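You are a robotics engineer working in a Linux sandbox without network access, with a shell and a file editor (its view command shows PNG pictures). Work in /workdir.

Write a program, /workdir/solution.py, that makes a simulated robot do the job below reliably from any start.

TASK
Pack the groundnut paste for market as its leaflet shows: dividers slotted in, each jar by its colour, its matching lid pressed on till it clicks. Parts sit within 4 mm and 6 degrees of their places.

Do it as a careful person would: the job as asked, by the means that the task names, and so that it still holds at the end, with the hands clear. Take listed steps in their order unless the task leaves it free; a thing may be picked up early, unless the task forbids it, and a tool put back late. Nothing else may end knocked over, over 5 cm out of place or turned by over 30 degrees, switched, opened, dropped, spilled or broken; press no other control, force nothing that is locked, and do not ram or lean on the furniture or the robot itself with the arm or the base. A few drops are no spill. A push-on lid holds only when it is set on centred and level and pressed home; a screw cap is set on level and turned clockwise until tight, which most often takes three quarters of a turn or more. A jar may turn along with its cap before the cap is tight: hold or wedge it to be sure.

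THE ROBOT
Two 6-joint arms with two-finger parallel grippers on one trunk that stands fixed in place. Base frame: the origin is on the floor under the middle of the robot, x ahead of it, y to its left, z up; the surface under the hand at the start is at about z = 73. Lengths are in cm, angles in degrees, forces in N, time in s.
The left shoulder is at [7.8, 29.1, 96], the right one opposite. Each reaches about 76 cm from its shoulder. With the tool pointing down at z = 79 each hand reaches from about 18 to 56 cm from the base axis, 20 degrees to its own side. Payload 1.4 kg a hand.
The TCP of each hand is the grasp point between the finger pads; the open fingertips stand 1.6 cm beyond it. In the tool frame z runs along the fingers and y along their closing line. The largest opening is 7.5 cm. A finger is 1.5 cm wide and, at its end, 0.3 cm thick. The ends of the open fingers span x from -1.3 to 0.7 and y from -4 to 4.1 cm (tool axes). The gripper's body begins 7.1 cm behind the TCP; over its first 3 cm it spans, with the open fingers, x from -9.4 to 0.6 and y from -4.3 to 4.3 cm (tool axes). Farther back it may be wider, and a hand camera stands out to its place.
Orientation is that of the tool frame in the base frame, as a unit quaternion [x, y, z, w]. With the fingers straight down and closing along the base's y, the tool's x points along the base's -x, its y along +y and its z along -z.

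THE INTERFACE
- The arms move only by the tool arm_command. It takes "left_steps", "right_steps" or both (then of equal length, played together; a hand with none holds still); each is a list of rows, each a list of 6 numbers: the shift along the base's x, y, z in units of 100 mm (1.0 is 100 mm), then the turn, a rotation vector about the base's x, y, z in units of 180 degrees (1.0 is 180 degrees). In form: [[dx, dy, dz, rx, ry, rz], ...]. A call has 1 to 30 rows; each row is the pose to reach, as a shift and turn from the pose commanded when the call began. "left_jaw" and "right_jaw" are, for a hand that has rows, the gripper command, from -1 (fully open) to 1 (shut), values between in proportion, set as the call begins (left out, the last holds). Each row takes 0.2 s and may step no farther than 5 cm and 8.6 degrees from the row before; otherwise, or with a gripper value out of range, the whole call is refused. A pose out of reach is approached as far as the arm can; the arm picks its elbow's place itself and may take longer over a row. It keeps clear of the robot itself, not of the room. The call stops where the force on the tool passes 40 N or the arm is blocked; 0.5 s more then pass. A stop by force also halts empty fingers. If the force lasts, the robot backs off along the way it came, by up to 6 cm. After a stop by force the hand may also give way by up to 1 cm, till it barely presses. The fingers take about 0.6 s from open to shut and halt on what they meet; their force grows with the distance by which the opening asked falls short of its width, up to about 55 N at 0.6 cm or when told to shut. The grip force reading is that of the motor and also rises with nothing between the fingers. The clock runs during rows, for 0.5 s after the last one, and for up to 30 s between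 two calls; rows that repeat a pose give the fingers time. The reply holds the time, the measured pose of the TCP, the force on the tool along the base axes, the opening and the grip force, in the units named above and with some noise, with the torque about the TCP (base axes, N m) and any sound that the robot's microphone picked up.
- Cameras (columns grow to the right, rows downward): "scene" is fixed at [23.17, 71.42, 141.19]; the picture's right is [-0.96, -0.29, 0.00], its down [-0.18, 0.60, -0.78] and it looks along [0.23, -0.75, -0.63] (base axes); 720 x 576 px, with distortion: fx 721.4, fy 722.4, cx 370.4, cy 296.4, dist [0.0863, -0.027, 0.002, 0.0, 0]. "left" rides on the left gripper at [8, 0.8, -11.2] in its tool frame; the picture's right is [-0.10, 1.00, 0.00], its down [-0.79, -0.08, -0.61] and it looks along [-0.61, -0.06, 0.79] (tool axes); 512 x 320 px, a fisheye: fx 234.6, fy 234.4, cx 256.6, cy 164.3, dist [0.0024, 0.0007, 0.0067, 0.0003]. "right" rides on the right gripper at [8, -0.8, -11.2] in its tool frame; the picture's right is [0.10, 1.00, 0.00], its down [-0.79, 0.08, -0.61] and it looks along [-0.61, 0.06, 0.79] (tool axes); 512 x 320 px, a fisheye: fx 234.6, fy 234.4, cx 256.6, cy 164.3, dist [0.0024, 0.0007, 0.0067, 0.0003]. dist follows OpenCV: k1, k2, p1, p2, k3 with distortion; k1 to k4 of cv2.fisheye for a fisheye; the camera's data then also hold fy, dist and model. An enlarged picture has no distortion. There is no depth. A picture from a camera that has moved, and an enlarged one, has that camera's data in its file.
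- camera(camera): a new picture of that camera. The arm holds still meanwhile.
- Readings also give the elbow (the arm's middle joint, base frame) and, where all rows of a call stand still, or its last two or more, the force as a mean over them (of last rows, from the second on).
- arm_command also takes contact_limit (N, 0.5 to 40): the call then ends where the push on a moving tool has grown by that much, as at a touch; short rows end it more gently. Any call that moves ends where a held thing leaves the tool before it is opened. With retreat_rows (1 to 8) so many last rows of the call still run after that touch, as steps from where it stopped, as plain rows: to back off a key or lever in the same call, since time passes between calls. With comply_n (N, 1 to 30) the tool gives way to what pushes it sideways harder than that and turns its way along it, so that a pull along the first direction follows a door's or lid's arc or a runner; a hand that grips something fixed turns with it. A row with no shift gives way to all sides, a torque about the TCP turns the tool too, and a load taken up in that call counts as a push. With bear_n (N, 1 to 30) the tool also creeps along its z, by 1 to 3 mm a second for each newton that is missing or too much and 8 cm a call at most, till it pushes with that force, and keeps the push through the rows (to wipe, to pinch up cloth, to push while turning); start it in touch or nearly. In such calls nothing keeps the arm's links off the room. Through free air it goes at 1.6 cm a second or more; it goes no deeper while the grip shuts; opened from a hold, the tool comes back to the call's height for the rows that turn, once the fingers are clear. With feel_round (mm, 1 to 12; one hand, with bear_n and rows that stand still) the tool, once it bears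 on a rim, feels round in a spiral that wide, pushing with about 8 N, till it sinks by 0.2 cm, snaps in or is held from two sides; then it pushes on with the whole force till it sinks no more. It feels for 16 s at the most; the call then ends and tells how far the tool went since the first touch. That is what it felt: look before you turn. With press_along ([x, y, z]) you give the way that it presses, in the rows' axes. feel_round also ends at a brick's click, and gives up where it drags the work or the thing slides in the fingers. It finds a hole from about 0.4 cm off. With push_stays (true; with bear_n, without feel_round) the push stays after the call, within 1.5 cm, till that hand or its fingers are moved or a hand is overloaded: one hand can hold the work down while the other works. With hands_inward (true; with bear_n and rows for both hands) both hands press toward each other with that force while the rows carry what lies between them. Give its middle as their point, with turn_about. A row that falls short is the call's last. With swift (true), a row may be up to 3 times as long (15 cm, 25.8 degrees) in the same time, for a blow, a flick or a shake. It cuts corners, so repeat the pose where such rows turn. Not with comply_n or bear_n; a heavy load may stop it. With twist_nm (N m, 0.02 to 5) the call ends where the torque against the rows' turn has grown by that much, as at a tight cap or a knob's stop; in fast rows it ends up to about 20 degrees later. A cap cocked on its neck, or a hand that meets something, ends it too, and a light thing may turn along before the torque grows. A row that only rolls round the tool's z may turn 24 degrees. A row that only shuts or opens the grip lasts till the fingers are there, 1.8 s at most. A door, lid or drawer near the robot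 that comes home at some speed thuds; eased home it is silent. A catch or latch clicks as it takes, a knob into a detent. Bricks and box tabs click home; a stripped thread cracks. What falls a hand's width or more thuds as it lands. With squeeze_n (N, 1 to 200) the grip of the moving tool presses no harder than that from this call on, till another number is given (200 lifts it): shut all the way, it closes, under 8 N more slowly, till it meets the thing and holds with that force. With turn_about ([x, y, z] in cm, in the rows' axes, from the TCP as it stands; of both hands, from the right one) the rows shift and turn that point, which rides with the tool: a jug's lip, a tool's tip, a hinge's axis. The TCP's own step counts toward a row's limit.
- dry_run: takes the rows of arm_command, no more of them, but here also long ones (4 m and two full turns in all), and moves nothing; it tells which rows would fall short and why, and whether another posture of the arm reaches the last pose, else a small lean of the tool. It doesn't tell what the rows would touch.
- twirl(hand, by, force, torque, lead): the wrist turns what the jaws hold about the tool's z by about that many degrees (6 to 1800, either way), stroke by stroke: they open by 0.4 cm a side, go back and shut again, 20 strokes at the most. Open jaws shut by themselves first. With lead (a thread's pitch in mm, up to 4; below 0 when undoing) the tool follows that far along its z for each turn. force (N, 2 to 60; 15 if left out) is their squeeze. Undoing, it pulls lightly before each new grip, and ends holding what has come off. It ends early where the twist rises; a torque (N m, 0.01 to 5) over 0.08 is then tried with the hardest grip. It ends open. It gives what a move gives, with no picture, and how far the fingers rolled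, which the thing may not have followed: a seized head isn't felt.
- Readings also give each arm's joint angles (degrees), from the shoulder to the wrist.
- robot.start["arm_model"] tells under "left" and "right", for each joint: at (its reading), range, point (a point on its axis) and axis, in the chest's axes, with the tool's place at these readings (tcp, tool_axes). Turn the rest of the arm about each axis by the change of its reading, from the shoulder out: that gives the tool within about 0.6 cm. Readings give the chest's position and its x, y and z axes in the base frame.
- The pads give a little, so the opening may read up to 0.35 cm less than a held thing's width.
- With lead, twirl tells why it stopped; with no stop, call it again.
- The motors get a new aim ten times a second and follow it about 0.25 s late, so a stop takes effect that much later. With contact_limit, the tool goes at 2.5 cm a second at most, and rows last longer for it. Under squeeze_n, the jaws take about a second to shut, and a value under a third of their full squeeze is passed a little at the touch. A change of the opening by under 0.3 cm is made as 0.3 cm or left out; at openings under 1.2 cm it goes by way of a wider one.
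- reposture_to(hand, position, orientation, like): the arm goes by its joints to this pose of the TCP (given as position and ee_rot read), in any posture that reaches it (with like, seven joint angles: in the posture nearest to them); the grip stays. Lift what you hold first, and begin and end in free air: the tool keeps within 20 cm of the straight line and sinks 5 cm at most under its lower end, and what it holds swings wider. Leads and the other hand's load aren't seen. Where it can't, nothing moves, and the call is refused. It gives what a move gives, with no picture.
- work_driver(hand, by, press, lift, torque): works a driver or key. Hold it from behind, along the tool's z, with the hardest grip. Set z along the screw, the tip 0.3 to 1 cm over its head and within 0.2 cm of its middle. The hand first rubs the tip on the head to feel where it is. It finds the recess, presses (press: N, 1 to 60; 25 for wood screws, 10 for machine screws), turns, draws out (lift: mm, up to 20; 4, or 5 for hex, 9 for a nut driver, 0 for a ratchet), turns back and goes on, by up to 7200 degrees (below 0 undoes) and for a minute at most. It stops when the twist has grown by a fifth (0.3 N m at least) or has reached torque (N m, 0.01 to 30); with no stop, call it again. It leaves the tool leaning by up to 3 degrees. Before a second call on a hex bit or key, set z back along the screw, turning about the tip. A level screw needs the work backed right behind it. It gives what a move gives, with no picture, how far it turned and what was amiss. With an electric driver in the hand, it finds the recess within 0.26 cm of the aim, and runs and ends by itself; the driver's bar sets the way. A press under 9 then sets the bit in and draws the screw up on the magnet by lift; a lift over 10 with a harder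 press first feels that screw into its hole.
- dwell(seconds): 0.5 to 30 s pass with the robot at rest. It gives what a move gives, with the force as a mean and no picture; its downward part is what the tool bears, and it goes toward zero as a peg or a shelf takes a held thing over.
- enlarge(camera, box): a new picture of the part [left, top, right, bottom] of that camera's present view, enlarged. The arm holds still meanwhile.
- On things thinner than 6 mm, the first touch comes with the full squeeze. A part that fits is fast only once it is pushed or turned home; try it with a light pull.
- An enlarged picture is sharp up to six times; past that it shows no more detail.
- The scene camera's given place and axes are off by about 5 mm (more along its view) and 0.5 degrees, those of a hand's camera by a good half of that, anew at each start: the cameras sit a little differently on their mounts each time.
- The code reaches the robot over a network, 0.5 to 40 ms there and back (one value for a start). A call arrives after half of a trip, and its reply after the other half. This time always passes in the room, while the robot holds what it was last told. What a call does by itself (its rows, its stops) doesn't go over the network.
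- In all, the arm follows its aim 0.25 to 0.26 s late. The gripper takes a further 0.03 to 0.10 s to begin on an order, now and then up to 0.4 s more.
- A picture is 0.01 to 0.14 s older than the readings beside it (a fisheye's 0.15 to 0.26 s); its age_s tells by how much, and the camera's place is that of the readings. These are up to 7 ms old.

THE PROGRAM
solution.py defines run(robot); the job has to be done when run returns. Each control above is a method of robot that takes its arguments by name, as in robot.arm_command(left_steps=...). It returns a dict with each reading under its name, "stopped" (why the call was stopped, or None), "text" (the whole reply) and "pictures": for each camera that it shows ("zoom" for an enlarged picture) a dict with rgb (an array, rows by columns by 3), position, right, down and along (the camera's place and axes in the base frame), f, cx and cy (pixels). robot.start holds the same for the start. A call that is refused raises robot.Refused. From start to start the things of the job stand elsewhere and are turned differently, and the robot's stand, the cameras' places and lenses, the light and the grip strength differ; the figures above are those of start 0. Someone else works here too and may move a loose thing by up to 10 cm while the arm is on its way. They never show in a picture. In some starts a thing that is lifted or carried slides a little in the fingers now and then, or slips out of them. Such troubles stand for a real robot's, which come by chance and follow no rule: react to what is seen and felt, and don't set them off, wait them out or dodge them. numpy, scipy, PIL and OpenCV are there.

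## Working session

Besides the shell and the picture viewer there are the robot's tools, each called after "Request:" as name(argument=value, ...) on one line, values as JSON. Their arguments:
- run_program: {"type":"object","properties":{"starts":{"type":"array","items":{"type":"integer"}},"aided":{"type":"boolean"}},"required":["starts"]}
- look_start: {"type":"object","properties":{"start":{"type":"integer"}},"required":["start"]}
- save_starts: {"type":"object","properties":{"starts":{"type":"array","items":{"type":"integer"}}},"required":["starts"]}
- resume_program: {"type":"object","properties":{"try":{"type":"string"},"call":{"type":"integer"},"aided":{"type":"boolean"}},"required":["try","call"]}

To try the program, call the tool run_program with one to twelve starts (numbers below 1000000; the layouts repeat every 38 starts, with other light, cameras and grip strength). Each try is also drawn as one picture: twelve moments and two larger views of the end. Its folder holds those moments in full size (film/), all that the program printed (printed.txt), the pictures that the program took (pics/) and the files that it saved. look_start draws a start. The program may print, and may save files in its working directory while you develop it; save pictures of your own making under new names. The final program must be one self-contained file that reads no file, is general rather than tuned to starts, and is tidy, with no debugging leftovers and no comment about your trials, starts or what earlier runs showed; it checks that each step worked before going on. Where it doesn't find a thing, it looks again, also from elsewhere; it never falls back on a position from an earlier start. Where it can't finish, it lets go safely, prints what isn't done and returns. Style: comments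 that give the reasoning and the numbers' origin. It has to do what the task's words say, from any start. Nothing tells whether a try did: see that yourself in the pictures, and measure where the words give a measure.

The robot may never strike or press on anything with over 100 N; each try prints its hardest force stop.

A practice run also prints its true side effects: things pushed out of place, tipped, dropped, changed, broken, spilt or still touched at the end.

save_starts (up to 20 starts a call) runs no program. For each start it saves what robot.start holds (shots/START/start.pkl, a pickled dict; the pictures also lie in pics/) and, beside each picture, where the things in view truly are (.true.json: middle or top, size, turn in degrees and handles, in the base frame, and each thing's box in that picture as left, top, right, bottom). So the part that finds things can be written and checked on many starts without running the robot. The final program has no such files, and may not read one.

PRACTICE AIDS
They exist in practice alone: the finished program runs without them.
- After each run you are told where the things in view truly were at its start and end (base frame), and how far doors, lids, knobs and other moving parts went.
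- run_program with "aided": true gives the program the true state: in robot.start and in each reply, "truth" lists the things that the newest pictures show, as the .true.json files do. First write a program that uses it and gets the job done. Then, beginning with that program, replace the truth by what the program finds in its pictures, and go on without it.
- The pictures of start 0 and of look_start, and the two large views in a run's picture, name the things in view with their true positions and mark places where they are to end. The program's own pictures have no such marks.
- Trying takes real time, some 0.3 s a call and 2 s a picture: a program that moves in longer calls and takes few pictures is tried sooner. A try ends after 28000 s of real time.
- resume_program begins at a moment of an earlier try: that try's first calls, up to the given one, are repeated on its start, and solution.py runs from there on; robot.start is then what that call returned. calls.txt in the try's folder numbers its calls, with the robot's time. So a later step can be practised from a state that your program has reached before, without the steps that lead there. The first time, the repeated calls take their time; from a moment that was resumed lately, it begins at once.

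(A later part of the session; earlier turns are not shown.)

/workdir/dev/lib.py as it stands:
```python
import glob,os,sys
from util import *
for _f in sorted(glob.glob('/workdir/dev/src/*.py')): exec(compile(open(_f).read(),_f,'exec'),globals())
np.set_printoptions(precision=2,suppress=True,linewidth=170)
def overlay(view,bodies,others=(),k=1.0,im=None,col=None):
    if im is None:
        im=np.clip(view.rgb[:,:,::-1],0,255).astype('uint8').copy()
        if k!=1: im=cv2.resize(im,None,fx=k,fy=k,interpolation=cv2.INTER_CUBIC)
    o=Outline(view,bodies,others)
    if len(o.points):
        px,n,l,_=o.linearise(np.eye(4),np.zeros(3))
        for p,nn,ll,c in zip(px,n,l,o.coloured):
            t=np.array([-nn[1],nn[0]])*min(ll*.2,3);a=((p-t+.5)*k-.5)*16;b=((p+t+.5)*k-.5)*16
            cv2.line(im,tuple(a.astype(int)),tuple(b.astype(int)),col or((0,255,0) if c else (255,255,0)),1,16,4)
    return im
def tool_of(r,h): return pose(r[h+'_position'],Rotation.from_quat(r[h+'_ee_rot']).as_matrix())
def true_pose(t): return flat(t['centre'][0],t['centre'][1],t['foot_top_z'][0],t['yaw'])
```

```bash
cd /workdir/dev/src; cat 85_fetch.py 90_job.py; cat ../dbg.py
```

```text
# ---------------------------------------------------------------------------
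# Bringing near what stands too far
# ---------------------------------------------------------------------------

# The costs of holds that lean by about 37, 48 and 53 degrees. Beyond the first, the camera looks too flat
# to find a slot; beyond the second, to judge a grasp well; at the third it all but touches the table.
HARD_SLOT, HARD_TAKE, FLAT_TAKE = 2.2, 6.0, 8.0
NO_HOLD = 20.0
# Where the crate's walls are whole, between the slots.
WALLS = ([flat(x, s * (CRATE_Y - WIDTH["wall"] / 2), 0) for x in (-CELL_X, 0, CELL_X) for s in (-1, 1)]
         + [flat(s * (CRATE_X - WIDTH["wall"] / 2), y, 0, 90) for y in (-CELL_Y, CELL_Y) for s in (-1, 1)])


def effort(bench, thing, T, opening, keys=None):
    return min((hold.cost for hold in best_holds(bench, thing, T, opening, keys).values()), default=NO_HOLD)


def slot_effort(bench, T):
    """The cost of the hardest divider still to go in, were the crate at T."""
    costs = []
    with bench.imagine(bench.crate, T):
        for kind, _, seats in STEPS[:2]:
            for divider, seat in zip(bench.loose(kind), bench.open_seats(kind, seats)):
                takes = best_holds(bench, divider, divider.T, TAKE[kind])
                costs.append(effort(bench, divider, T @ seat, LEAVE[kind], list(takes)))
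    return max(costs)


def later_effort(bench, thing, T):
    """The cost of taking a jar or lid at T once the other jars are all in the crate."""
    with bench.only([other for other in bench.things if other.kind != "jar"] + [Thing("load", bench.crate.T)]):
        return effort(bench, thing, T, FULL_OPENING)


def way_is_free(bench, thing, goal):
    """Whether the crate or a lid can slide there. Jars and lids need 1 cm to spare, for the fingers."""
    foot = [JAR_R * toward(a) for a in range(0, 360, 30)] if thing.kind in ROUND else list(itertools.product(
        np.linspace(-CRATE_X, CRATE_X, 15), np.linspace(-CRATE_Y, CRATE_Y, 11), [0]))
    swept = np.vstack([apply(between(thing.T, goal, t), foot) + UP for t in np.linspace(0.3, 1, 8)])
    return all(distance(swept, [other]).min() > (1 if other.kind in ROUND else 0.3)
               for other in bench.things if other not in bench.family(thing))


def wall_hold(bench, goal):
    """The best hold of one of the crate's walls that also works at the goal: (wall, hold)."""
    ways = [(np.inf, None, None)]
    for place in WALLS:
        wall = Thing("wall", bench.crate.T @ place, carrier=bench.crate)
        takes = best_holds(bench, wall, wall.T, TAKE["wall"])
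        with bench.imagine(bench.crate, goal):
            leaves = best_holds(bench, wall, goal @ place, LEAVE["wall"], list(takes))
        cost, first, second = cheapest(takes, leaves)
        if first and abs(wrap(first.heading - second.heading)) < 45:
            ways.append((cost, wall, first))
    return min(ways, key=lambda way: way[0])[1:]


def crate_goals(bench):
    """Where the crate can slide to, within 4.5 cm and 24 degrees of where it stood at first: (cost, goal)."""
    for length, angle, yaw in itertools.product((1.5, 3, 4.5), range(90, 271, 20), range(-24, 25, 8)):
        goal = shifted(bench.home, length * toward(angle)) @ flat(0, 0, 0, yaw)
        if way_is_free(bench, bench.crate, goal):
            yield length / 20 + abs(yaw) / 60, goal


def shift_crate(bench, goals):
    """Slides the crate by a wall to the first of these goals that a hand can bring it to. Tells whether there was one."""
    for goal in goals:
        wall, hold = wall_hold(bench, goal)
        if hold:
            break
    else:
        return False
    arm, crate = hold.arm, bench.crate
    note("PLAN", "shift", (goal - crate.T)[:2, 3], np.array([wrap(yaw_of(goal) - yaw_of(crate.T))]), hold.arm.name, hold.tilt)
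    with bench.only(bench.things + [wall]):
        grip(bench, wall, hold)
    try:
        motion = goal @ inv(upright(crate.T))
        bench.put_crate(goal)
        bench.loosen_crate(1.0, 4.0)
        arm.ease(motion @ arm.aim, pace=0.3, fade=8, free=False)
    finally:
        let_go(arm, LEAVE["wall"])
    bench.sight_crate(overhead(bench, arm, crate), arm)
    note("DONE", gap(upright(crate.T), goal))
    return True


def fetch_far_crate(bench):
    """A hand can lean along a divider only, which adds little reach across it. Tells whether the crate was moved."""
    now = slot_effort(bench, upright(bench.crate.T))
    if now < HARD_SLOT:
        return False
    ranked = sorted(((cost + slot_effort(bench, goal), goal) for cost, goal in crate_goals(bench)), key=lambda entry: entry[0])
    note("hardest", now, [round(cost, 1) for cost, _ in ranked[:3]])
    return shift_crate(bench, [goal for cost, goal in ranked if cost < now - 0.5])


def touch(bench, lid, shift):
    """The best way to lay shut fingertips on a lid all along its way: (cost, arm, tool pose, fingertip).

    Rolled on its side the hand can lie much flatter, as its camera is then clear
    of the table; and a finger's flat end draws a lid along, where its corner slips.
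    """
    points, radii = hand_points(0)
    others, best = [other for other in bench.things if other is not lid], (np.inf, None, None, None)
    top = upright(lid.T)[:3, 3] + LID_H * UP
    # More than 1 cm short of its middle, the lid would tip over its edge.
    for arm, tilt, roll, swing, short in itertools.product(
            bench.arms, (34, 40, 46, 51, 56, 60, 64), (-87, 87), (0, -15, 15, -30, 30), (0, 0.5, 1.0)):
        outward = bearing(top - shoulder(arm.side))
        R = attitude(outward + swing, tilt) @ turn(2, roll)
        tip = points[(points[:72] @ R[2]).argmin()]
        tool = pose(top - short * toward(outward) - R @ tip, R)
        slack = min(arm.slack(tool), arm.slack(shifted(tool, shift)))
        cost = tilt / 20 + abs(swing) / 60 + short + max(0, 10 - slack) / 6
        if slack > 0 and cost < best[0]:
            way = [apply(tool, points) + t * shift for t in np.linspace(0, 1, 6)]
            free = min(room(placed, radii, others) for placed in way)
            cost += 2 * max(0, 1.2 - free) + max(trespass(bench, placed, radii, top[1]) for placed in way)
            if free > 0.4 and cost < best[0]:
                best = cost, arm, tool, tip
    return best


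def plan_drag(bench, lid):
    """How to drag a lid to where it can be taken: (shift, arm, tool pose, fingertip), or None."""
    ranked, best = [], (np.inf, None)
    for length, angle in itertools.product((4, 7, 10, 13), range(80, 281, 20)):
        goal = shifted(lid.T, length * toward(angle))
        if way_is_free(bench, lid, goal):
            cost = min(later_effort(bench, lid, goal), effort(bench, lid, goal, FULL_OPENING) + RELAY_COST)
            ranked.append((cost + length / 10, length * toward(angle)))
    for cost, shift in sorted(ranked, key=lambda entry: entry[0]):
        if cost > min(FLAT_TAKE, best[0] - 2):
            break
        strain, *way = touch(bench, lid, shift)
        best = min(best, (cost + strain, (shift, *way)), key=lambda entry: entry[0])
    return best[1]


def drag(bench, lid, shift, arm, tool, tip):
    """Shut fingertips reach 5 cm farther than a grasp, and draw along what they press on."""
    note("PLAN", "drag", lid.T[:2, 3], shift[:2], arm.name, round(180 - tilt_of(tool)))
    call_up(bench, arm)
    travel(arm, raised(tool, 7), opening=FULL_OPENING)
    mapped = lid.T
    bench.sight([arm.look()], lid, 1.0)
    tool, start = shifted(tool, (lid.T - mapped)[:3, 3] * [1, 1, 0] - 0.3 * UP), lid.T
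    arm.jaws(0, rows=7, squeeze_n=20)
    arm.ease(raised(tool, 1.5), fade=12)
    arm.ease(tool, pace=0.15, fade=4, free=False)
    # Without dither, which would let the fingers walk over the lid.
    arm.bear([(tool, force) for force in np.linspace(0, 5, 6)]
             + [(shifted(tool, t * shift), 5) for t in np.linspace(0, 1, round(norm(shift) / 0.4))], tip, swing=0)
    arm.ease(raised(arm.tool, 7), fade=4, free=False)
    arm.jaws(FULL_OPENING)
    lid.T = shifted(start, shift)
    bench.sight([arm.look()], lid, 1.0)
    note("DONE", lid.T[:2, 3])


def put_aside(bench, arm):
    _, _, hold, spot = relay(bench, arm.held, {arm.hold.key: arm.hold})
    if not hold:
        raise Trouble(f"there is no room to put the {arm.held} down")
    set_down(bench, hold, spot)


def carry_aside(bench, thing, hold):
    note("PLAN", "fetch", thing.T[:2, 3], np.r_[hold.cost], hold.arm.name, hold.tilt)
    take(bench, thing, hold)
    put_aside(bench, hold.arm)


def way_to_fetch(bench, thing, later):
    """A move that makes a thing easier to take than the cost `later`, as a function and its arguments; or None."""
    takes = best_holds(bench, thing, thing.T, FULL_OPENING)
    now = easiest(takes).cost if takes else NO_HOLD
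    plan = thing.kind == "lid" and now > FLAT_TAKE and plan_drag(bench, thing)
    if plan:
        return drag, plan
    hold = now < later - 1 and relay(bench, thing, takes)[1]
    return (carry_aside, (hold,)) if hold else None


def ways_made(bench, thing):
    """Places for the crate that would let a hand by to a thing behind it, the farthest from that thing first."""
    def space(goal):
        return distance(thing.T[None, :3, 3] - 4 * toward(0) + UP, [Thing("crate", goal)])[0]

    for _, goal in sorted(crate_goals(bench), key=lambda entry: entry[0] - space(entry[1]))[:12]:
        with bench.imagine(bench.crate, goal):
            works = way_to_fetch(bench, thing, NO_HOLD) or later_effort(bench, thing, thing.T) < NO_HOLD
        if works:
            yield goal


def fetch_far_thing(bench):
    """Brings near a jar or lid that is too far, or that the full crate would bar. Tells whether it moved anything."""
    barred = []
    for thing in [thing for thing in bench.things if thing.kind in ROUND and not thing.carrier]:
        later = later_effort(bench, thing, thing.T)
        way = later > HARD_TAKE and way_to_fetch(bench, thing, later)
        if way:
            way[0](bench, thing, *way[1])
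            return True
        if later == NO_HOLD and distance(thing.T[None, :3, 3] + UP, [bench.crate])[0] < 14:
            barred.append(thing)
    return any(shift_crate(bench, ways_made(bench, thing)) for thing in barred)


# ---------------------------------------------------------------------------
# The job
# ---------------------------------------------------------------------------

# The task allows 4 mm, and the views from above are good to 1 mm, at worst to 2 mm.
# A jar that keeps coming to rest off its middle is allowed a little more each time.
WELL_CENTRED, PER_FIX = 0.2, 0.03


def choose(bench, things, seats):
    """Pairs things with seats so that all carries are easy, and gives the one to begin with: (thing, hold, seat)."""
    kind = things[0].kind
    leaves = [best_holds(bench, things[0], bench.crate.T @ seat, LEAVE[kind]) for seat in seats]
    takes = {thing: best_holds(bench, thing, thing.T, TAKE[kind]) for thing in things}
    # The near ones may be what is in the way of the far ones.
    things = [thing for thing in things if takes[thing]]
    if not things:
        raise Trouble(f"a {next(iter(takes))} is out of reach")
    if not all(leaves):
        raise Trouble(f"the place of a {things[0]} is out of reach")
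    costs = np.array([[cheapest(takes[thing], holds)[0] for holds in leaves] for thing in things])
    detours = np.add.outer([easiest(takes[thing]).cost for thing in things], [easiest(holds).cost for holds in leaves])
    detours += RELAY_COST + 0.8 if kind in ROUND else 100
    pairs = zip(*linear_sum_assignment(np.minimum(costs, detours)))
    # The far seats come first, as the hand would otherwise have to reach over full ones.
    i, j = max(pairs, key=lambda pair: (bench.crate.T @ seats[pair[1]])[0, 3] + easiest(leaves[pair[1]]).cost)
    thing = things[i]
    hold = route(bench, thing, takes[thing], leaves[j])[0]
    note("PLAN", thing, thing.T[:2, 3], seats[j][:2, 3], hold.arm.name, hold.tilt, hold.along, round(hold.heading), costs[i, j].round(1))
    return thing, hold, seats[j]


def deliver(bench, arm, seats):
    """Brings the held thing to one of these seats, or to the table if another hold would do much better."""
    thing, key = arm.held, arm.hold.key
    leaves = [best_holds(bench, thing, bench.crate.T @ seat, LEAVE[thing.kind]) for seat in seats]
    seat, holds = min(zip(seats, leaves), key=lambda pair: pair[1][key].cost if key in pair[1] else np.inf)
    _, hold, spot = route(bench, thing, {key: arm.hold}, holds)
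    if spot is not None:
        note("RELAY", spot[:2, 3])
        return set_down(bench, hold, spot)
    if thing.kind == "lid":
        return cap(Setting(bench, hold, seat, min(bench.all("jar"), key=lambda jar: gap(jar.seat, seat)[0])))
    return (stand_in if thing.kind in ROUND else slot_in)(Setting(bench, hold, seat))


def straighten(bench):
    """Checks the jars from above, and sets right those that are amiss. Tells whether all were right."""
    inspect(bench)
    amiss = []
    for thing in bench.packed():
        off = misfit(thing, bench.crate.T @ thing.seat)[0]
        if thing.kind == "jar" and (off[2] > 0.5 or norm(off[:2]) > 0.9):
            thing.seat = None
            raise Trouble(f"a {thing} is not down in its cell")
        # Pressing a lid on shakes the other jars about, so they are centred once all have theirs.
        if thing.kind == "capped" and not bench.all("lid") and norm(off[:2]) > WELL_CENTRED + PER_FIX * thing.fixes:
            amiss.append(thing)
    for thing in amiss:
        thing.fixes += 1
        holds = best_holds(bench, thing, thing.T, TAKE[thing.kind])
        if not holds:
            raise Trouble(f"the {thing} is out of reach")
        hold = easiest(holds)
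        note("PLAN", "fix", thing.T[:2, 3], thing.seat[:2, 3], hold.arm.name, hold.tilt, hold.along, round(hold.heading), hold.cost)
        grip(bench, thing, hold)
        centre(Setting(bench, hold.arm.hold, thing.seat))
    return not amiss


def advance(bench, kind, colour, seats):
    """Does the next thing that a step needs. Tells whether the step is done and checked."""
    arm, seats = next((arm for arm in bench.arms if arm.held), None), bench.open_seats(kind, seats)
    if arm and arm.held.kind == "capped":
        centre(Setting(bench, arm.hold, arm.held.seat))
    elif arm and (arm.held.kind, arm.held.colour) == (kind, colour):
        deliver(bench, arm, seats)
    elif arm:
        put_aside(bench, arm)
    elif not seats:
        # Each divider was checked as it was let go.
        return kind not in ROUND or straighten(bench)
    elif not (fetch_far_thing(bench) if kind in ROUND else fetch_far_crate(bench)):
        thing, hold, seat = choose(bench, bench.loose(kind, colour), seats)
        take(bench, thing, hold)
        deliver(bench, hold.arm, [seat])
    return False


def recover(bench, trouble):
    """Gets the hands clear again, and brings the map up to date."""
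    if isinstance(trouble, Lost):
        trouble.thing.missing = True
    for arm in bench.arms:
        if arm.held and not holds(arm, arm.held.kind):
            arm.held.missing, arm.held = True, None
        if arm.held and isinstance(trouble, Jammed):
            arm.held.carrier = bench.crate
            let_go(arm, LEAVE[arm.held.kind])
        if lowest(arm, arm.tool) < CRUISE:
            if not arm.held:
                arm.jaws(min(FULL_OPENING, arm.opening + 1.2))
            arm.ease(raised(arm.tool, CRUISE - lowest(arm, arm.tool)), pace=0.6, fade=4, free=False)
    bench.loosen_crate(0.5, 2.0)
    for thing in bench.things:
        if thing.missing:
            find_again(bench, thing)
            thing.missing = False


def pack(bench, kind, colour, seats):
    """One step of the leaflet. Each trouble is reported, and the step goes on from what is then seen."""
    trouble = None
    for _ in range(8):
        try:
            if trouble:
                recover(bench, trouble)
            if any(advance(bench, kind, colour, seats) for _ in range(16)):
                return
            break
        except Trouble as new:
            print(f"Trouble: {new}.")
            note("trouble", new)
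            trouble = new
    raise Trouble(f"the step of the {Thing(kind, None, colour)}s")


def free_hand(bench, arm):
    """What a hand still holds is stood on a free spot, or else on what lies right under it."""
    with contextlib.suppress(Trouble):
        if arm.held.kind in ("jar", "lid"):
            put_aside(bench, arm)
        else:
            arm.glide([raised(arm.tool, TABLE - lowest(arm, arm.tool))], pace=0.4, contact_limit=8)
    if arm.held:
        let_go(arm, LEAVE[arm.held.kind])


def run(robot):
    bench, left = Bench(robot), list(STEPS)
    try:
        survey(bench)
        while left:
            pack(bench, *left[0])
            del left[0]
        print("The crate is packed.")
    except Trouble as trouble:
        print(f"Gave up on {trouble}. Not done:", ", ".join(f"{Thing(kind, None, colour)}s" for kind, colour, _ in left))
    for arm in sorted(bench.arms, key=lambda arm: not arm.held):
        with contextlib.suppress(Trouble):
            if arm.held:
                free_hand(bench, arm)
            park(arm)

# ---- development only
np.set_printoptions(precision=2,suppress=True,linewidth=200)
import pickle,sys,time,traceback,re
_N=[0];_LOG=[];_B=[];_OUT=open('log.txt','w');_T0=time.time()
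def _overlay(view,bodies,others):
    im=np.clip(view.rgb[:,:,::-1],0,255).astype('uint8').copy()
    o=Outline(view,bodies,others)
    if len(o.points):
        px,n,l,_=o.linearise(np.eye(4),np.zeros(3))
        for p,nn,ll,c in zip(px,n,l,o.coloured):
            t=np.array([-nn[1],nn[0]])*min(ll*.15,2)
            cv2.line(im,tuple(((p-t)*16).astype(int)),tuple(((p+t)*16).astype(int)),(0,255,0) if c else (255,255,0),1,16,4)
    return im
def log(*a): print(*a,file=_OUT,flush=True)
_print=print
def print(*a,**k):
    _print(*a,**k)
    if 'file' not in k: _print('PRINT',*a,file=_OUT,flush=True)
def note(*a):
    if len(a)>1 and isinstance(a[1],Fit):
        f=a[1]
        if a[0].startswith('find'): return
        _N[0]+=1
        log(f'    [{_N[0]}] {a[0]} score {f.score:.2f} n {f.count} z {norm(f.z):.1f}',f.spread@f.z)
        im=_overlay(f.views[-1],[(f.motion@T,s) for T,s in f.bodies],f.others)
        cv2.putText(im,f'{_N[0]} {a[0]} {f.score:.2f}',(3,14),0,.5,(0,255,0),1)
        cv2.imwrite(f'f{_N[0]:04d}.jpg',im,[1,80])
    elif a[0]=='calibrated': log('calibrated',a[1].name,a[1].offsets,a[2].state[12:],'mount',(inv(a[1].given_mount)@a[1].mount)[:3,3])
    elif a[0]=='map':
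        log('map',' '.join(f'{t}({t.T[0,3]:.0f},{t.T[1,3]:.0f})' for t in a[1].things));snap(a[1])
    elif a[0]=='inspect':
        b=a[1];L=_truth();C=[flat(*t['centre'][:2],t['foot_top_z'][0],t['yaw']) for t in L if 'crate' in t['name']];o=''
        for t in b.packed():
            if t.kind in ROUND:
                o+=f" {t.kind[0]}{(misfit(t,b.crate.T@t.seat)[0]*10).round().astype(int)}"
                if C: o+=str(min((apply(inv(C[0]@t.seat),q['centre'])[:2]*10 for q in L if 'paste jar' in q['name']),key=norm).round().astype(int))
        log('INSPECT',re.sub(r'\[ ','[',re.sub(' +',' ',o)))
    elif a[0]=='places': _B[1:]=[a]
    elif a[0]=='trouble':
        tb=traceback.extract_tb(a[1].__traceback__);log('TROUBLE',a[1],[(x.name,x.lineno) for x in tb][-4:],'call',_B[0].robot.n)
    elif a[0]=='   misfit': log(' ',*a,_true_misfit(sys._getframe(1).f_locals['self']),_B[0].robot.n)
    elif a[0]=='PLAN': log(*a,'call',_B[0].robot.n);snap(_B[0])
    else: log(' ',*a)
_locate=locate
def locate(*a):
    try: return _locate(*a)
    finally: log('  places',_B[-1][1],' '.join(f'{w:.1f}x{n}({p[0]:.0f},{p[1]:.0f})' for w,n,p in _B[-1][2][:5]))
_play=Arm.play
def _p(self,path,opening=None,**o):
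    try:_play(self,path,opening,**o)
    finally:
        r=self.reply;t=r['text']
        _LOG.append((self.side,self.rest.copy(),self.joints.copy(),r[self.name+'_wrist_force'],r[self.name+'_ft_torque'],r['clock'],len(path),bool(self.held)))
        snd=[l for l in t.split('\n') if 'heard' in l.lower()]
        if snd or r['stopped']: log('  SOUND/STOP',snd,r['stopped'],r['clock'],'call',self.robot.n)
Arm.play=_p
class Proxy:
    def __init__(s,r): s.r=r;s.n=0;s.start=r.start;s.Refused=r.Refused;s.truth=None
    def __getattr__(s,k):
        f=getattr(s.r,k)
        def g(**a):
            s.n+=1;r=f(**a);s.truth=r.get('truth') or s.truth;return r
        return g
_init=Bench.__init__
def _i(self,robot): _init(self,robot);_B[:1]=[self]
Bench.__init__=_i
def snap(b,prefix='s',**extra):
    T=b.things;ix=lambda t:None if t is None else T.index(t)
    seats=[s for st in STEPS for s in st[2]]
    d=dict(n=b.robot.n,state=b.state,cov=b.cov,zone=b.zone,home=b.home,things=[(t.kind,t.T,t.colour,ix(t.carrier),next((i for i,s in enumerate(seats) if s is t.seat),None)) for t in T],
      arms=[(a.rest,a.unsure,a.mount,a.given_mount,ix(a.held),a.grip,a.hold and (a.hold.kind,a.hold.tilt,a.hold.along,a.hold.heading)) for a in b.arms])
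    pickle.dump(dict(d,**extra),open(f'{prefix}{b.robot.n}.pkl','wb'))
def unsnap(robot,path):
    d=pickle.load(open(path,'rb'));st=robot.start;seats=[s for x in STEPS for s in x[2]]
    pic=dict(position=(0,0,0),right=(1,0,0),down=(0,1,0),along=(0,0,1),f=1,cx=0,cy=0,rgb=np.zeros((4,4,3)))
    robot.start=dict(st,pictures=dict(left=pic,right=pic));b=Bench(robot);b.state[:]=d['state'];b.cov=d['cov'];b.zone=d['zone'];b.home=d.get('home');robot.n=d['n']
    b.things=[Thing(k,T,c) for k,T,c,_,_ in d['things']];b.crate=b.all('crate')[0]
    for t,(_,_,_,c,s) in zip(b.things,d['things']): t.carrier=None if c is None else b.things[c];t.seat=None if s is None else seats[s]
    for a,(a.rest,a.unsure,a.mount,a.given_mount,h,a.grip,ho) in zip(b.arms,d['arms']):
        a.held=None if h is None else b.things[h];a.hold=ho and Hold(ho[0],(a,ho[1],ho[2]),ho[3])
    return b
def _truth():
    L=_B[0].robot.truth
    return (L['things'] if isinstance(L,dict) else L) or []
_look=Arm.look
def _l(self,wide=False):
    v=_look(self,wide);b=_B[0]
    if len(b.things)>10 and not wide:
        f=sys._getframe(1);snap(b,'L',arm=self.name,joints=v.joints,opening=self.opening,truth=_truth(),who=(f.f_code.co_name,f.f_back.f_code.co_name,f.f_back.f_back.f_code.co_name),pushed=f.f_locals.get('pushed'),N=_N[0])
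    return v
Arm.look=_l
def _true_misfit(s):
    L=_truth();k=s.thing.kind
    C=[flat(*t['centre'][:2],t['foot_top_z'][0],t['yaw']) for t in L if 'crate' in t['name']]
    def near(kind,p): return min((t for t in L if kind in t['name'] and 'rack' not in t['name']),key=lambda t:norm(t['centre']-p),default=None)
    h=(3.1 if k=='capped' else s.thing.height/2);t=near('jar' if k=='capped' else k,apply(s.thing.T,h*UP))
    if not C or not t: return ''
    P=C[0]@s.seat
    if s.jar: P[:3,3]=near('jar',apply(s.jar.T,3.1*UP))['centre']+UP*(LID_SEAT-3.1)
    return f"TRUE {apply(inv(P),t['centre'])-h*UP} tilt {t['tilt']} dz {np.diff(t['foot_top_z'])[0]-2*h:.1f} EST {apply(inv(s.place)@s.thing.T,h*UP)-h*UP}"
def judge(robot):
    if not robot.truth: return
    b=_B[0];a=b.arms[1]
    try: list(lookouts(b,[a],[(10,0,0)]))
    except Exception as e: log('judge',e)
    L=robot.truth;L=L['things'] if isinstance(L,dict) else L
    C=[flat(*t['centre'][:2],TABLE,t['yaw']) for t in L if 'crate' in t['name']]
    if not C: return log('JUDGE no crate')
    o='';n=0
    for t in L:
        k=[k for k in('long','short','lid','jar') if k in t['name']]
        if not k or 'rack' in t['name']: continue
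        k=k[0];p=apply(inv(C[0]),t['centre'])-UP*{'jar':JAR_H,'lid':LID_H}.get(k,BOARD_H)/2
        e=min((p-s[:3,3] for st in STEPS if st[0]==k for s in st[2]),key=norm)
        if norm(e)<3: n+=1;o+=f' {k[0]}{norm(e[:2])*10:.0f}/{e[2]*10:.0f}'+('!' if norm(e)>.37 else '')
    log('JUDGE',n,o);park(a)
def guarded(f):
    def run(robot):
        robot=Proxy(robot)
        try: f(robot)
        except Exception as e:
            tb=traceback.extract_tb(e.__traceback__);print('FAILED',repr(e),[(x.name,x.lineno) for x in tb][-5:])
        judge(robot)
        pickle.dump(_LOG,open('log.pkl','wb'));log('END calls',robot.n,'clock',_LOG[-1][5] if _LOG else 0,'real',round(time.time()-_T0),'cpu',round(time.process_time()))
    return run
run=guarded(run)
```

```bash
cd /workdir/runs; for d in 033_start*; do echo $d $(grep -h "^  press" $d/log.txt | awk '{printf "%s ", $2}'); done; for d in 02[5-9]_start* 03[0-2]_start*; do echo $d $(grep -h "^  press" $d/log.txt | awk '{printf "%s ", $2}'); done; cd ../dev; cat lg.py; cat jl.py; cat fs.py; cat sm.py
```

```text
033_start13 20 27 20 27 20 27 20 20 20 27 20
033_start24 20 20 27 20 20 20 27 20
033_start25 20 20 20 20 27 20 27 20 27 33 39
033_start26
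033_start31 20 20 20 20 27 20 20
033_start33
033_start4 20 20 20 20 20 20
033_start6
025_start0
025_start1
025_start2
025_start21
025_start3 5 10 15 20 25 5 10 15 5 10 15 20 25 5 10 15 20 5 10 15 5 10 15 20
025_start5
026_start0
026_start1
026_start2
026_start21
026_start4
026_start7
027_start0 5 10 15 20 5 10 15
027_start1 5 10 15 20 5 10 15 20 25 5 10 15 5 10 15 5 10 15 5 10 15
027_start2
027_start4 5 10 15 20 5 10
027_start5 5 10 5 10
027_start7
028_start1 20 20
029_start0 20 20 20 20 20 20
029_start2 20 20 27 20 20 20 20
029_start4
029_start5 20 20 20 27 20 27 20 20
029_start7 20 27 20 20 20 27 20 27 20
029_start9 20 20 27 20 20 20 20
030_start15 20 27 20 27 20 20 20 20 27
030_start24
030_start26
030_start31 20
031_start24
032_start24
import sys,glob,re
# lg.py run_start from to : compact log between PLAN indices
d=sorted(glob.glob(f'/workdir/runs/{sys.argv[1]}'))[-1];L=open(d+'/log.txt').read().split('\n')
P=[i for i,l in enumerate(L) if l.startswith('PLAN')]+[len(L)]
a=int(sys.argv[2]);b=int(sys.argv[3]) if len(sys.argv)>3 else a;lim=int(sys.argv[4]) if len(sys.argv)>4 else 40
o=[];cur=''
def num(s): return ' '.join(f'{float(x):.2g}' if abs(float(x))<1 else f'{float(x):.1f}' for x in s.split()).replace('0.','.').replace('-0 ','0 ')
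for l in L[P[a]:P[min(b+1,len(P)-1)]]:
    m=re.match(r'\s+\[(\d+)\] (.*) score (\S+) n (\d+) z (\S+) \[(.*)\]',l)
    if m:
        v=[float(x) for x in m[6].split()];big=max(map(abs,v[:3]))>.8 or max(map(abs,v[3:]))>.3
        cur+=f"[{m[1]}]{''.join(w[0] for w in m[2].split())}{m[2][-1] if m[2][-1].isdigit() else ''} {m[3][1:]}/{m[4]}"+(f"({num(m[6])})" if big else '')+' '
    elif l.startswith('PRINT T'): pass
    else:
        o.append(cur+re.sub(r'\[([-\d. ]+)\]',lambda m:'['+num(m[1])+']',l.strip()).replace('misfit ','')[:170]);cur=''
print('\n'.join(o[:lim]))
from lib import *
import pickle
# jl.py run t0 t1 : the calls' readings between two clock times
L=pickle.load(open(f'/workdir/runs/{sys.argv[1]}/log.pkl','rb'))
np.set_printoptions(precision=1)
for s,rest,q,F,M,t,n,h in L:
    if float(sys.argv[2])<=t<=float(sys.argv[3]): print('LR'[s<0],t,n,'q',q.round().astype(int),'d',rest-q,forward(s,q)[:3,3],np.round(F).astype(int))
import sys,glob
from util import *
# fs.py run n1 n2 ... (a-b ranges)  -> v/a.png
d=sorted(glob.glob(f'/workdir/runs/{sys.argv[1]}*'))[-1]
ns=[]
for a in sys.argv[2:]:
    ns+=list(range(int(a.split('-')[0]),int(a.split('-')[-1])+1))
ims=[cv2.imread(f'{d}/f{n:04d}.jpg') for n in ns];ims=[i for i in ims if i is not None]
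sheet(ims,min(len(ims),3 if len(ims)<7 else 4),'/workdir/dev/v/a.png',1 if len(ims)<7 else .8)
import sys,glob,re
# compact summary of a batch
for d in sorted(glob.glob(f'/workdir/runs/{sys.argv[1]}_*'),key=lambda d:int(d.split('start')[1])):
    L=open(d+'/log.txt').read().split('\n');o=[];n=0;F=''
    for l in L:
        if l.startswith('PLAN'):
            m=re.match(r'PLAN (.*?) \[.*\] \[.*\] (\w+) (\d+)',l);o.append(' '+''.join(w[0] for w in m[1].split())+':'+m[2][0].upper()+m[3]);n=0;F=''
        elif 'misfit' in l: n+=1
        elif l.startswith('  press'): F=l.split()[1]
        elif 'DONE' in l: o.append(f'/{n}'+(f'F{F}' if F else ''))
        elif 'RELAY' in l: o.append('>relay')
        elif l.startswith(('TROUBLE','JUDGE','END')+(('INSPECT',) if len(sys.argv)>2 else ())) or 'Gave up' in l or 'Not fin' in l or 'FAILED' in l or ('STOP' in l and 'snap' not in l): o.append('\n    '+re.sub(r'; the comm.*one','',re.sub(r"[\[\]()',]",'',l.strip()) if 'INSP' not in l else l)[:170]+'\n   ')
    print(d.split('/')[-1],re.sub(r'\n\s*\n','\n',''.join(o)).rstrip())
```

```bash
cd /workdir/runs; grep -n "PLAN\|TROUBLE\|press\|SOUND\|DONE" 033_start25/log.txt | sed -n 1,80p | cut -c1-220
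```

```text
21:PLAN shift [-2.95 -0.52] [24.] right 19 call 47
29:  DONE (np.float64(0.2976597268335309), np.float64(1.0860045161160365))
30:PLAN long divider [40.41 -1.89] [0. 0.] right 26 0.0 99 1.4 call 67
60:  DONE long divider [ 0.06  0.02 -0.    0.06  0.05  0.11] 228.3
61:PLAN short divider [36.34 -2.25] [-3.3  0. ] left 32 -2.6 -80 3.4 call 111
93:  DONE short divider [ 0.02 -0.02  0.04  0.02  0.04  0.15] 323.6
94:PLAN short divider [31.95 -3.83] [3.3 0. ] left 26 -2.6 -81 1.6 call 160
131:  DONE short divider [ 0.07 -0.05 -0.06  0.07 -0.03 -0.03] 428.2
132:PLAN red jar [69.08 19.84] [-6.6  3.3] left 41 0.0 -9 5.6 call 216
158:  DONE red jar [-0.05  0.02  0.02 -0.05  0.02  0.02] 503.0
159:PLAN red jar [46.8  11.97] [0.  3.3] right 32 0.0 46 2.5 call 254
185:  DONE red jar [-0.14 -0.09  0.01 -0.14 -0.09  0.01] 585.0
186:PLAN red jar [57.78 15.84] [6.6 3.3] left 32 0.0 -15 2.5 call 292
197:  SOUND/STOP [] stopped in row 7 (left hand): the held thing left the tool; the commanded pose is now the measured one 632.1 call 312
199:TROUBLE the left arm was stopped: stopped in row 7 (left hand): the held thing left the tool; the commanded pose is now the measured one [('travel', 1279), ('glide', 885), ('_p', 2244), ('play', 856)] call 312
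201:PLAN red jar [60.69 14.03] [6.6 3.3] left 32 0.0 -6 2.6 call 333
229:  DONE red jar [-0.22  0.29  0.07 -0.22  0.29  0.07] 748.7
237:PLAN yellow jar [69.33 11.41] [-6.6 -3.3] left 45 0.0 -16 6.8 call 390
263:  DONE yellow jar [-0.19  0.08  0.07 -0.19  0.08  0.07] 867.9
264:PLAN yellow jar [57.74 24.44] [ 0.  -3.3] left 19 0.0 -6 2.7 call 434
288:  DONE yellow jar [-0.03  0.01  0.   -0.03  0.01  0.  ] 942.7
289:PLAN yellow jar [37.35 13.48] [ 6.6 -3.3] right 19 0.0 54 0.7 call 472
311:  DONE yellow jar [-0.09  0.14  0.04 -0.09  0.14  0.04] 1011.4
322:PLAN red lid [ 66.57 -19.3 ] [-6.6  3.3] right 37 0.0 10 4.6 call 517
351:  SOUND/STOP ['heard: snap'] None 1105.5 call 551
352:  press 20 [-2.9, -1.6, -0.7]
357:  DONE red jar with its lid [-0.03 -0.06  0.12 -0.03 -0.06  0.12] 1111.3
358:PLAN red lid [ 49.73 -30.74] [0.  3.3] right 26 0.0 -1 1.2 call 557
381:  SOUND/STOP ['heard: snap'] None 1168.3 call 585
382:  press 20 [-3.1, -2.2, -1.2]
395:  DONE red jar with its lid [ 0.04 -0.01 -0.    0.04 -0.01 -0.  ] 1204.7
396:PLAN red lid [ 41.34 -18.13] [6.6 3.3] right 12 0.0 19 0.7 call 607
417:  SOUND/STOP ['heard: snap'] None 1259.0 call 635
418:  press 20 [-4.9, -3.2, -1.7]
427:  DONE red jar with its lid [-0.04  0.05 -0.01 -0.04  0.05 -0.01] 1280.3
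438:PLAN yellow lid [ 64.57 -30.18] [-6.6 -3.3] right 32 0.0 0 5.0 call 661
448:PLAN yellow lid [37.59  7.45] [-6.6 -3.3] left 26 0.0 -36 1.0 call 684
489:  press 20 [-2.3, 1.6, -1.2]
490:  press 27 [-2.2, 0.7, -2.5]
491:  SOUND/STOP [] stopped in row 15 (left hand): the arm was blocked; the commanded pose is now the measured one 1459.2 call 735
493:TROUBLE the left arm was stopped: stopped in row 15 (left hand): the arm was blocked; the commanded pose is now the measured one [('bear', 1689), ('bear', 916), ('_p', 2244), ('play', 856)] call 735
509:  press 20 [1.0, 0.3, -1.1]
510:  SOUND/STOP ['heard: snap'] None 1506.2 call 754
511:  press 27 [2.2, -2.8, -3.7]
520:  SOUND/STOP ['heard: thud, thud'] None 1541.0 call 770
525:  DONE yellow jar with its lid [ 0.13 -0.56  0.09  0.13 -0.56  0.09] 1547.2
526:PLAN yellow lid [ 57.86 -18.91] [-6.6 -3.3] right 19 0.0 12 4.4 call 776
535:PLAN yellow lid [ 39.01 -13.68] [-6.6 -3.3] left 19 0.0 -53 0.8 call 799
624:  press 20 [-1.3, 0.8, 0.2]
625:  press 27 [1.8, 0.4, 0.0]
626:  press 33 [-3.5, 1.6, -1.1]
627:  press 39 [-0.7, 0.4, -1.5]
629:TROUBLE the yellow lid does not snap under 39 N [('advance', 2126), ('deliver', 2083), ('cap', 1817), ('press_home', 1802)] call 898
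801:  SOUND/STOP [] stopped in row 3 (left hand): the arm was blocked (hand on something outside); the commanded pose is now the measured one 2085.5 call 1036
803:TROUBLE the left arm was stopped: stopped in row 3 (left hand): the arm was blocked (hand on something outside); the commanded pose is now the measured one [('bear', 1689), ('bear', 916), ('_p', 2244), ('play', 856)]
828:  SOUND/STOP [] stopped in row 16 (left hand): the arm was blocked (hand on something outside); the commanded pose is now the measured one 2126.3 call 1056
830:TROUBLE the left arm was stopped: stopped in row 16 (left hand): the arm was blocked (hand on something outside); the commanded pose is now the measured one [('bear', 1689), ('bear', 916), ('_p', 2244), ('play', 856)
884:  SOUND/STOP [] stopped in row 12 (left hand): the arm was blocked (hand on something outside); the commanded pose is now the measured one 2227.7 call 1107
886:TROUBLE the left arm was stopped: stopped in row 12 (left hand): the arm was blocked (hand on something outside); the commanded pose is now the measured one [('bear', 1689), ('bear', 916), ('_p', 2244), ('play', 856)
943:  SOUND/STOP [] stopped in row 23 (left hand): the force on the tool passed its limit at 40 N (the readings are from after the stop); the commanded pose is now the measured one 2319.6 call 1152
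945:TROUBLE the left arm was stopped: stopped in row 23 (left hand): the force on the tool passed its limit at 40 N (the readings are from after the stop); the commanded pose is now the measured one [('bear', 1689), ('be
1071:  SOUND/STOP [] stopped in row 12 (left hand): the arm was blocked (hand on something outside); the commanded pose is now the measured one 2564.8 call 1281
1073:TROUBLE the left arm was stopped: stopped in row 12 (left hand): the arm was blocked (hand on something outside); the commanded pose is now the measured one [('bear', 1689), ('bear', 916), ('_p', 2244), ('play', 856
1168:  SOUND/STOP [] stopped in row 11 (left hand): the arm was blocked (hand on something outside); the commanded pose is now the measured one 2766.3 call 1386
1170:TROUBLE the left arm was stopped: stopped in row 11 (left hand): the arm was blocked (hand on something outside); the commanded pose is now the measured one [('bear', 1689), ('bear', 916), ('_p', 2244), ('play', 856
1172:  SOUND/STOP [] stopped in row 1 (left hand): the arm was blocked (hand on something outside); the commanded pose is now the measured one 2770.8 call 1388
```

```bash
cd /workdir/dev; sed -n 448,525p ../runs/033_start25/log.txt | cut -c1-200; python3 jl.py 033_start25 1425 1470
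```

```text
PLAN yellow lid [37.59  7.45] [-6.6 -3.3] left 26 0.0 -36 1.0 call 684
    [277] yellow lid score 0.82 n 59 z 0.7 [-0.07  0.01  0.   -0.2  -0.45 -0.16]
    [278] yellow lid score 0.87 n 63 z 0.6 [-0.05 -0.03  0.    0.11  0.08  0.07]
    [279] yellow lid score 0.77 n 50 z 0.2 [ 0.04  0.05  0.   -0.01 -0.01  0.01]
  take miss [-0.03 -0.05 -0.1 ]
  grip 5.36
    [280] held yellow lid score 0.80 n 43 z 0.5 [ 0.   -0.32  0.    0.02 -0.02 -0.01]
    [281] crate0 score 0.89 n 377 z 1.7 [-0.24  0.17 -0.29  0.05  0.25 -0.16]
    [282] held yellow lid score 0.71 n 43 z 0.3 [ 0.   -0.18  0.    0.   -0.01 -0.  ]
    [283] yellow jar score 0.55 n 113 z 1.0 [ 0.    0.    0.    0.01  0.08 -0.  ]
     misfit [-0.15  0.3   7.07 -0.15  0.3   7.07] 2.7 TRUE [-0.21  0.23  7.1 ] tilt 2 dz 0.3 EST [-0.13  0.27  7.07] 703
    [284] crate0 score 0.90 n 385 z 0.9 [-0.22 -0.04 -0.33  0.01 -0.03  0.02]
    [285] held yellow lid score 0.82 n 46 z 0.2 [ 0.    0.14  0.    0.    0.01 -0.01]
    [286] yellow jar score 0.41 n 72 z 0.0 [ 0.  0.  0. -0. -0. -0.]
     misfit [ 0.   -0.33  3.35  0.   -0.33  3.35] 0.9 TRUE [-0.06 -0.31  3.4 ] tilt 1 dz 0.2 EST [-0.   -0.32  3.35] 706
    [287] crate0 score 0.89 n 391 z 0.7 [-0.18  0.05 -0.2  -0.03 -0.01 -0.04]
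    [288] held yellow lid score 0.84 n 48 z 0.1 [ 0.   -0.14  0.    0.   -0.   -0.  ]
     misfit [-0.38  0.24  2.62 -0.38  0.24  2.62] 1.1 TRUE [-0.44  0.24  2.7 ] tilt 1 dz -0.0 EST [-0.37  0.23  2.62] 709
    [289] crate0 score 0.88 n 372 z 0.5 [-0.13  0.03 -0.13  0.03  0.03 -0.  ]
    [290] held yellow lid score 0.78 n 48 z 0.4 [ 0.   -0.3   0.    0.01  0.01 -0.02]
     misfit [-0.09  0.24  2.24 -0.09  0.24  2.24] 0.7 TRUE [-0.08  0.27  2.3 ] tilt 1 dz 0.0 EST [-0.08  0.23  2.24] 712
    [291] crate0 score 0.89 n 353 z 0.8 [-0.17  0.03 -0.08 -0.01 -0.02 -0.1 ]
    [292] held yellow lid score 0.85 n 49 z 0.2 [ 0.    0.11  0.    0.01 -0.   -0.  ]
     misfit [-0.38  0.02  1.13 -0.38  0.02  1.13] 1.0 TRUE [-0.48  0.38  1.2 ] tilt 0 dz -0.0 EST [-0.37  0.02  1.13] 715
    [293] crate0 score 0.89 n 382 z 0.4 [-0.09  0.05 -0.03 -0.02  0.01 -0.06]
    [294] held yellow lid score 0.75 n 46 z 0.6 [ 0.    0.4   0.    0.01  0.01 -0.03]
     misfit [-0.28  0.17  1.11 -0.28  0.17  1.11] 1.0 TRUE [-0.42  0.69  1.2 ] tilt 1 dz -0.0 EST [-0.27  0.16  1.11] 718
    [295] crate0 score 0.88 n 376 z 0.4 [-0.16  0.01 -0.07 -0.    0.01 -0.  ]
    [296] held yellow lid score 0.73 n 41 z 0.9 [ 0.    0.67  0.   -0.04 -0.01  0.  ]
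    [297] yellow jar score 0.54 n 106 z 1.3 [ 0.    0.    0.   -0.29  0.35 -0.03]
     misfit [-0.26  0.59  6.08 -0.26  0.59  6.08] 0.3 TRUE [-0.33  0.64  6.1 ] tilt 1 dz 0.2 EST [-0.26  0.59  6.08] 723
    [298] crate0 score 0.89 n 382 z 0.4 [-0.11 -0.04  0.04  0.04  0.04  0.01]
    [299] held yellow lid score 0.80 n 45 z 0.5 [ 0.    0.47  0.   -0.01 -0.01  0.01]
    [300] yellow jar score 0.40 n 67 z 0.1 [ 0.    0.    0.   -0.01 -0.   -0.  ]
     misfit [ 0.07 -0.07  3.9   0.07 -0.07  3.9 ] 0.9 TRUE [0.  0.  3.9] tilt 2 dz 0.2 EST [ 0.07 -0.06  3.9 ] 726
    [301] crate0 score 0.89 n 361 z 0.3 [-0.08 -0.04  0.01  0.   -0.02 -0.02]
    [302] held yellow lid score 0.78 n 46 z 0.3 [ 0.   -0.12  0.    0.02  0.   -0.01]
     misfit [-0.03 -0.09  2.37 -0.03 -0.09  2.37] 0.6 TRUE [0.  0.  2.4] tilt 1 dz -0.0 EST [-0.02 -0.09  2.37] 729
    [303] crate0 score 0.88 n 380 z 0.7 [-0.04 -0.04  0.21  0.06  0.11 -0.05]
    [304] held yellow lid score 0.79 n 46 z 0.3 [ 0.   -1.53  0.    0.01  0.   -0.03]
     misfit [0.12 0.03 0.5  0.12 0.03 0.5 ] 1.9 TRUE [0.  0.  0.5] tilt 2 dz 0.2 EST [0.14 0.   0.5 ] 732
  press 20 [-2.3, 1.6, -1.2]
  press 27 [-2.2, 0.7, -2.5]
  SOUND/STOP [] stopped in row 15 (left hand): the arm was blocked; the commanded pose is now the measured one 1459.2 call 735
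PRINT Trouble: the left arm was stopped: stopped in row 15 (left hand): the arm was blocked; the commanded pose is now the measured one.
TROUBLE the left arm was stopped: stopped in row 15 (left hand): the arm was blocked; the commanded pose is now the measured one [('bear', 1689), ('bear', 916), ('_p', 2244), ('play', 856)] call 735
    [305] crate2 score 0.52 n 258 z 3.6 [-0.18 -0.77 13.15  0.07  3.12  0.47]
    [306] held yellow lid score 0.41 n 30 z 1.9 [ 0.    5.49  0.   -0.63 -0.05  0.01]
     misfit [0.2  1.27 2.15 0.2  1.27 2.15] 10.4 TRUE [-0.02  0.57  0.7 ] tilt 20 dz 2.6 EST [0.18 1.41 2.14] 739
    [307] crate1 score 0.46 n 241 z 2.7 [-0.32  0.82  2.12 -1.05 -0.03 -0.34]
    [308] held yellow lid score 0.26 n 17 z 0.3 [0.   0.06 0.   0.02 0.   0.01]
     misfit [-0.49 -0.29  2.99 -0.49 -0.29  2.99] 1.8 TRUE [-0.14  0.42  0.7 ] tilt 12 dz 1.6 EST [-0.48 -0.26  2.99] 742
    [309] crate0 score 0.56 n 279 z 3.6 [-0.21  0.15  2.02 -0.36  0.49 -0.21]
    [310] held yellow lid score 0.28 n 17 z 0.3 [ 0.    0.2   0.   -0.01  0.   -0.01]
     misfit [0.22 0.64 2.77 0.22 0.64 2.77] 0.9 TRUE [-0.14  0.28  0.7 ] tilt 9 dz 1.2 EST [0.22 0.63 2.77] 745
    [311] crate0 score 0.57 n 249 z 1.9 [-0.14 -0.    0.66  0.06  0.25 -0.12]
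    [312] held yellow lid score 0.46 n 31 z 0.7 [ 0.    0.37  0.   -0.04 -0.02  0.  ]
     misfit [0.16 0.1  1.7  0.16 0.1  1.7 ] 0.6 TRUE [-0.07 -0.07  0.7 ] tilt 10 dz 1.3 EST [0.15 0.11 1.7 ] 748
    [313] crate0 score 0.58 n 238 z 1.6 [-0.38  0.14  0.5  -0.08  0.21 -0.1 ]
    [314] held yellow lid score 0.64 n 27 z 3.8 [ 0.   16.58  0.   -0.87 -0.01 -0.43]
     misfit [0.05 0.38 0.67 0.05 0.38 0.67] 16.4 TRUE [0.  0.  0.7] tilt 10 dz 1.2 EST [-0.03  0.59  0.64] 751
  press 20 [1.0, 0.3, -1.1]
  SOUND/STOP ['heard: snap'] None 1506.2 call 754
  press 27 [2.2, -2.8, -3.7]
    [315] crate1 score 0.59 n 236 z 3.2 [-0.46 -0.53  3.28 -0.57  0.89  0.15]
     misfit [ 0.03  0.73 -0.54  0.03  0.73 -0.54] 1.3 TRUE [-6.2  -0.24  0.1 ] tilt 1 dz -0.0 EST [ 0.01  0.8  -0.54] 756
    [316] crate2 score 0.54 n 225 z 1.6 [-0.02 -0.33  5.99 -1.44  1.45  0.07]
     misfit [-0.08  0.79 -0.56 -0.08  0.79 -0.56] 0.9 TRUE [-6.43 -0.33  0.  ] tilt 1 dz 0.1 EST [-0.1   0.84 -0.56] 760
    [317] crate1 score 0.59 n 216 z 4.4 [ 0.11 -0.04  4.66 -1.07  1.24 -0.02]
     misfit [ 0.15  0.87 -0.5   0.15  0.87 -0.5 ] 0.8 TRUE [-6.23 -0.15  0.1 ] tilt 0 dz 0.1 EST [ 0.15  0.91 -0.5 ] 764
    [318] crate2 score 0.60 n 229 z 1.9 [ 0.17  0.08  7.6  -1.91  1.93 -0.02]
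     misfit [ 0.07  0.79 -0.54  0.07  0.79 -0.54] 1.0 TRUE [-6.4  -0.22  0.  ] tilt 0 dz 0.0 EST [ 0.07  0.85 -0.54] 768
  SOUND/STOP ['heard: thud, thud'] None 1541.0 call 770
    [319] crate2 score 0.61 n 222 z 1.2 [ 0.25 -0.22  4.7  -1.    1.11  0.  ]
     misfit [ 0.25  0.67 -0.44  0.25  0.67 -0.44] 1.1 TRUE [-6.38 -0.31  0.1 ] tilt 0 dz -0.0 EST [ 0.24  0.73 -0.44] 772
    [320] crate0 score 0.63 n 260 z 1.0 [ 0.15 -0.38 -0.1  -0.06 -0.02  0.01]
    [321] yellow jar with its lid score 0.74 n 96 z 2.9 [ 0.1  -0.09  0.   -1.1   0.58  0.53]
  DONE yellow jar with its lid [ 0.13 -0.56  0.09  0.13 -0.56  0.09] 1547.2
L 1428.9 18 q [-27  55  54  42  -2  -3] d [ 0.  -0.3  0.2 -0.4 -0.1 -0.1] [56.3  4.1 85.5] [-2  1 -1]
L 1429.7 1 q [-27  55  54  42  -2  -3] d [ 0.   0.  -0.3  0.2 -0.1 -0.1] [56.3  4.1 85.5] [-1  1 -1]
L 1435.0 20 q [-27  54  60  36  -2  -3] d [ 0.1  0.4 -0.2  0.2 -0.1 -0. ] [56.3  4.1 84. ] [ 2  0 -1]
L 1435.8 1 q [-27  54  60  36  -2  -3] d [ 0.   0.2 -0.1  0.1 -0.  -0. ] [56.3  4.1 84. ] [ 2 -1 -1]
L 1441.8 25 q [-27  56  62  33  -2  -3] d [ 0.   0.3 -0.  -0.1  0.1  0.1] [56.2  4.1 82. ] [-9  5 -1]
L 1442.5 1 q [-27  56  62  33  -2  -3] d [-0.   0.3 -0.  -0.1  0.1  0.1] [56.2  4.1 82.1] [-9  4 -1]
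L 1449.4 29 q [-27  57  57  35  -2  -2] d [-0.1  1.1 -0.7  2.   0.6 -0.5] [57.1  3.7 82.5] [-2  2 -1]
L 1455.7 29 q [-27  59  58  35  -3  -2] d [ 0.2 -0.3 -1.   1.7  0.6 -0.8] [56.4  3.7 81. ] [-2  1 -2]
L 1459.2 29 q [-27  59  58  35  -3  -2] d [0. 0. 0. 0. 0. 0.] [56.   3.7 80.2] [-7  3  1]
L 1462.6 14 q [-27  59  53  43  -3  -2] d [ 0.1 -2.  -0.2  0.4 -0.1  0.1] [55.7  3.9 83. ] [ 0  1 -1]
L 1464.3 4 q [-33  50  66  40   4   5] d [-0.8 -3.6 -0.3 -0.3 -1.5  1.9] [50.5  2.1 83.7] [11 -5 -2]
L 1465.0 1 q [-33  50  66  40   4   6] d [-0.8 -3.6 -0.2 -0.4 -1.6  1.7] [50.5  2.1 83.7] [13 -4 -2]
```

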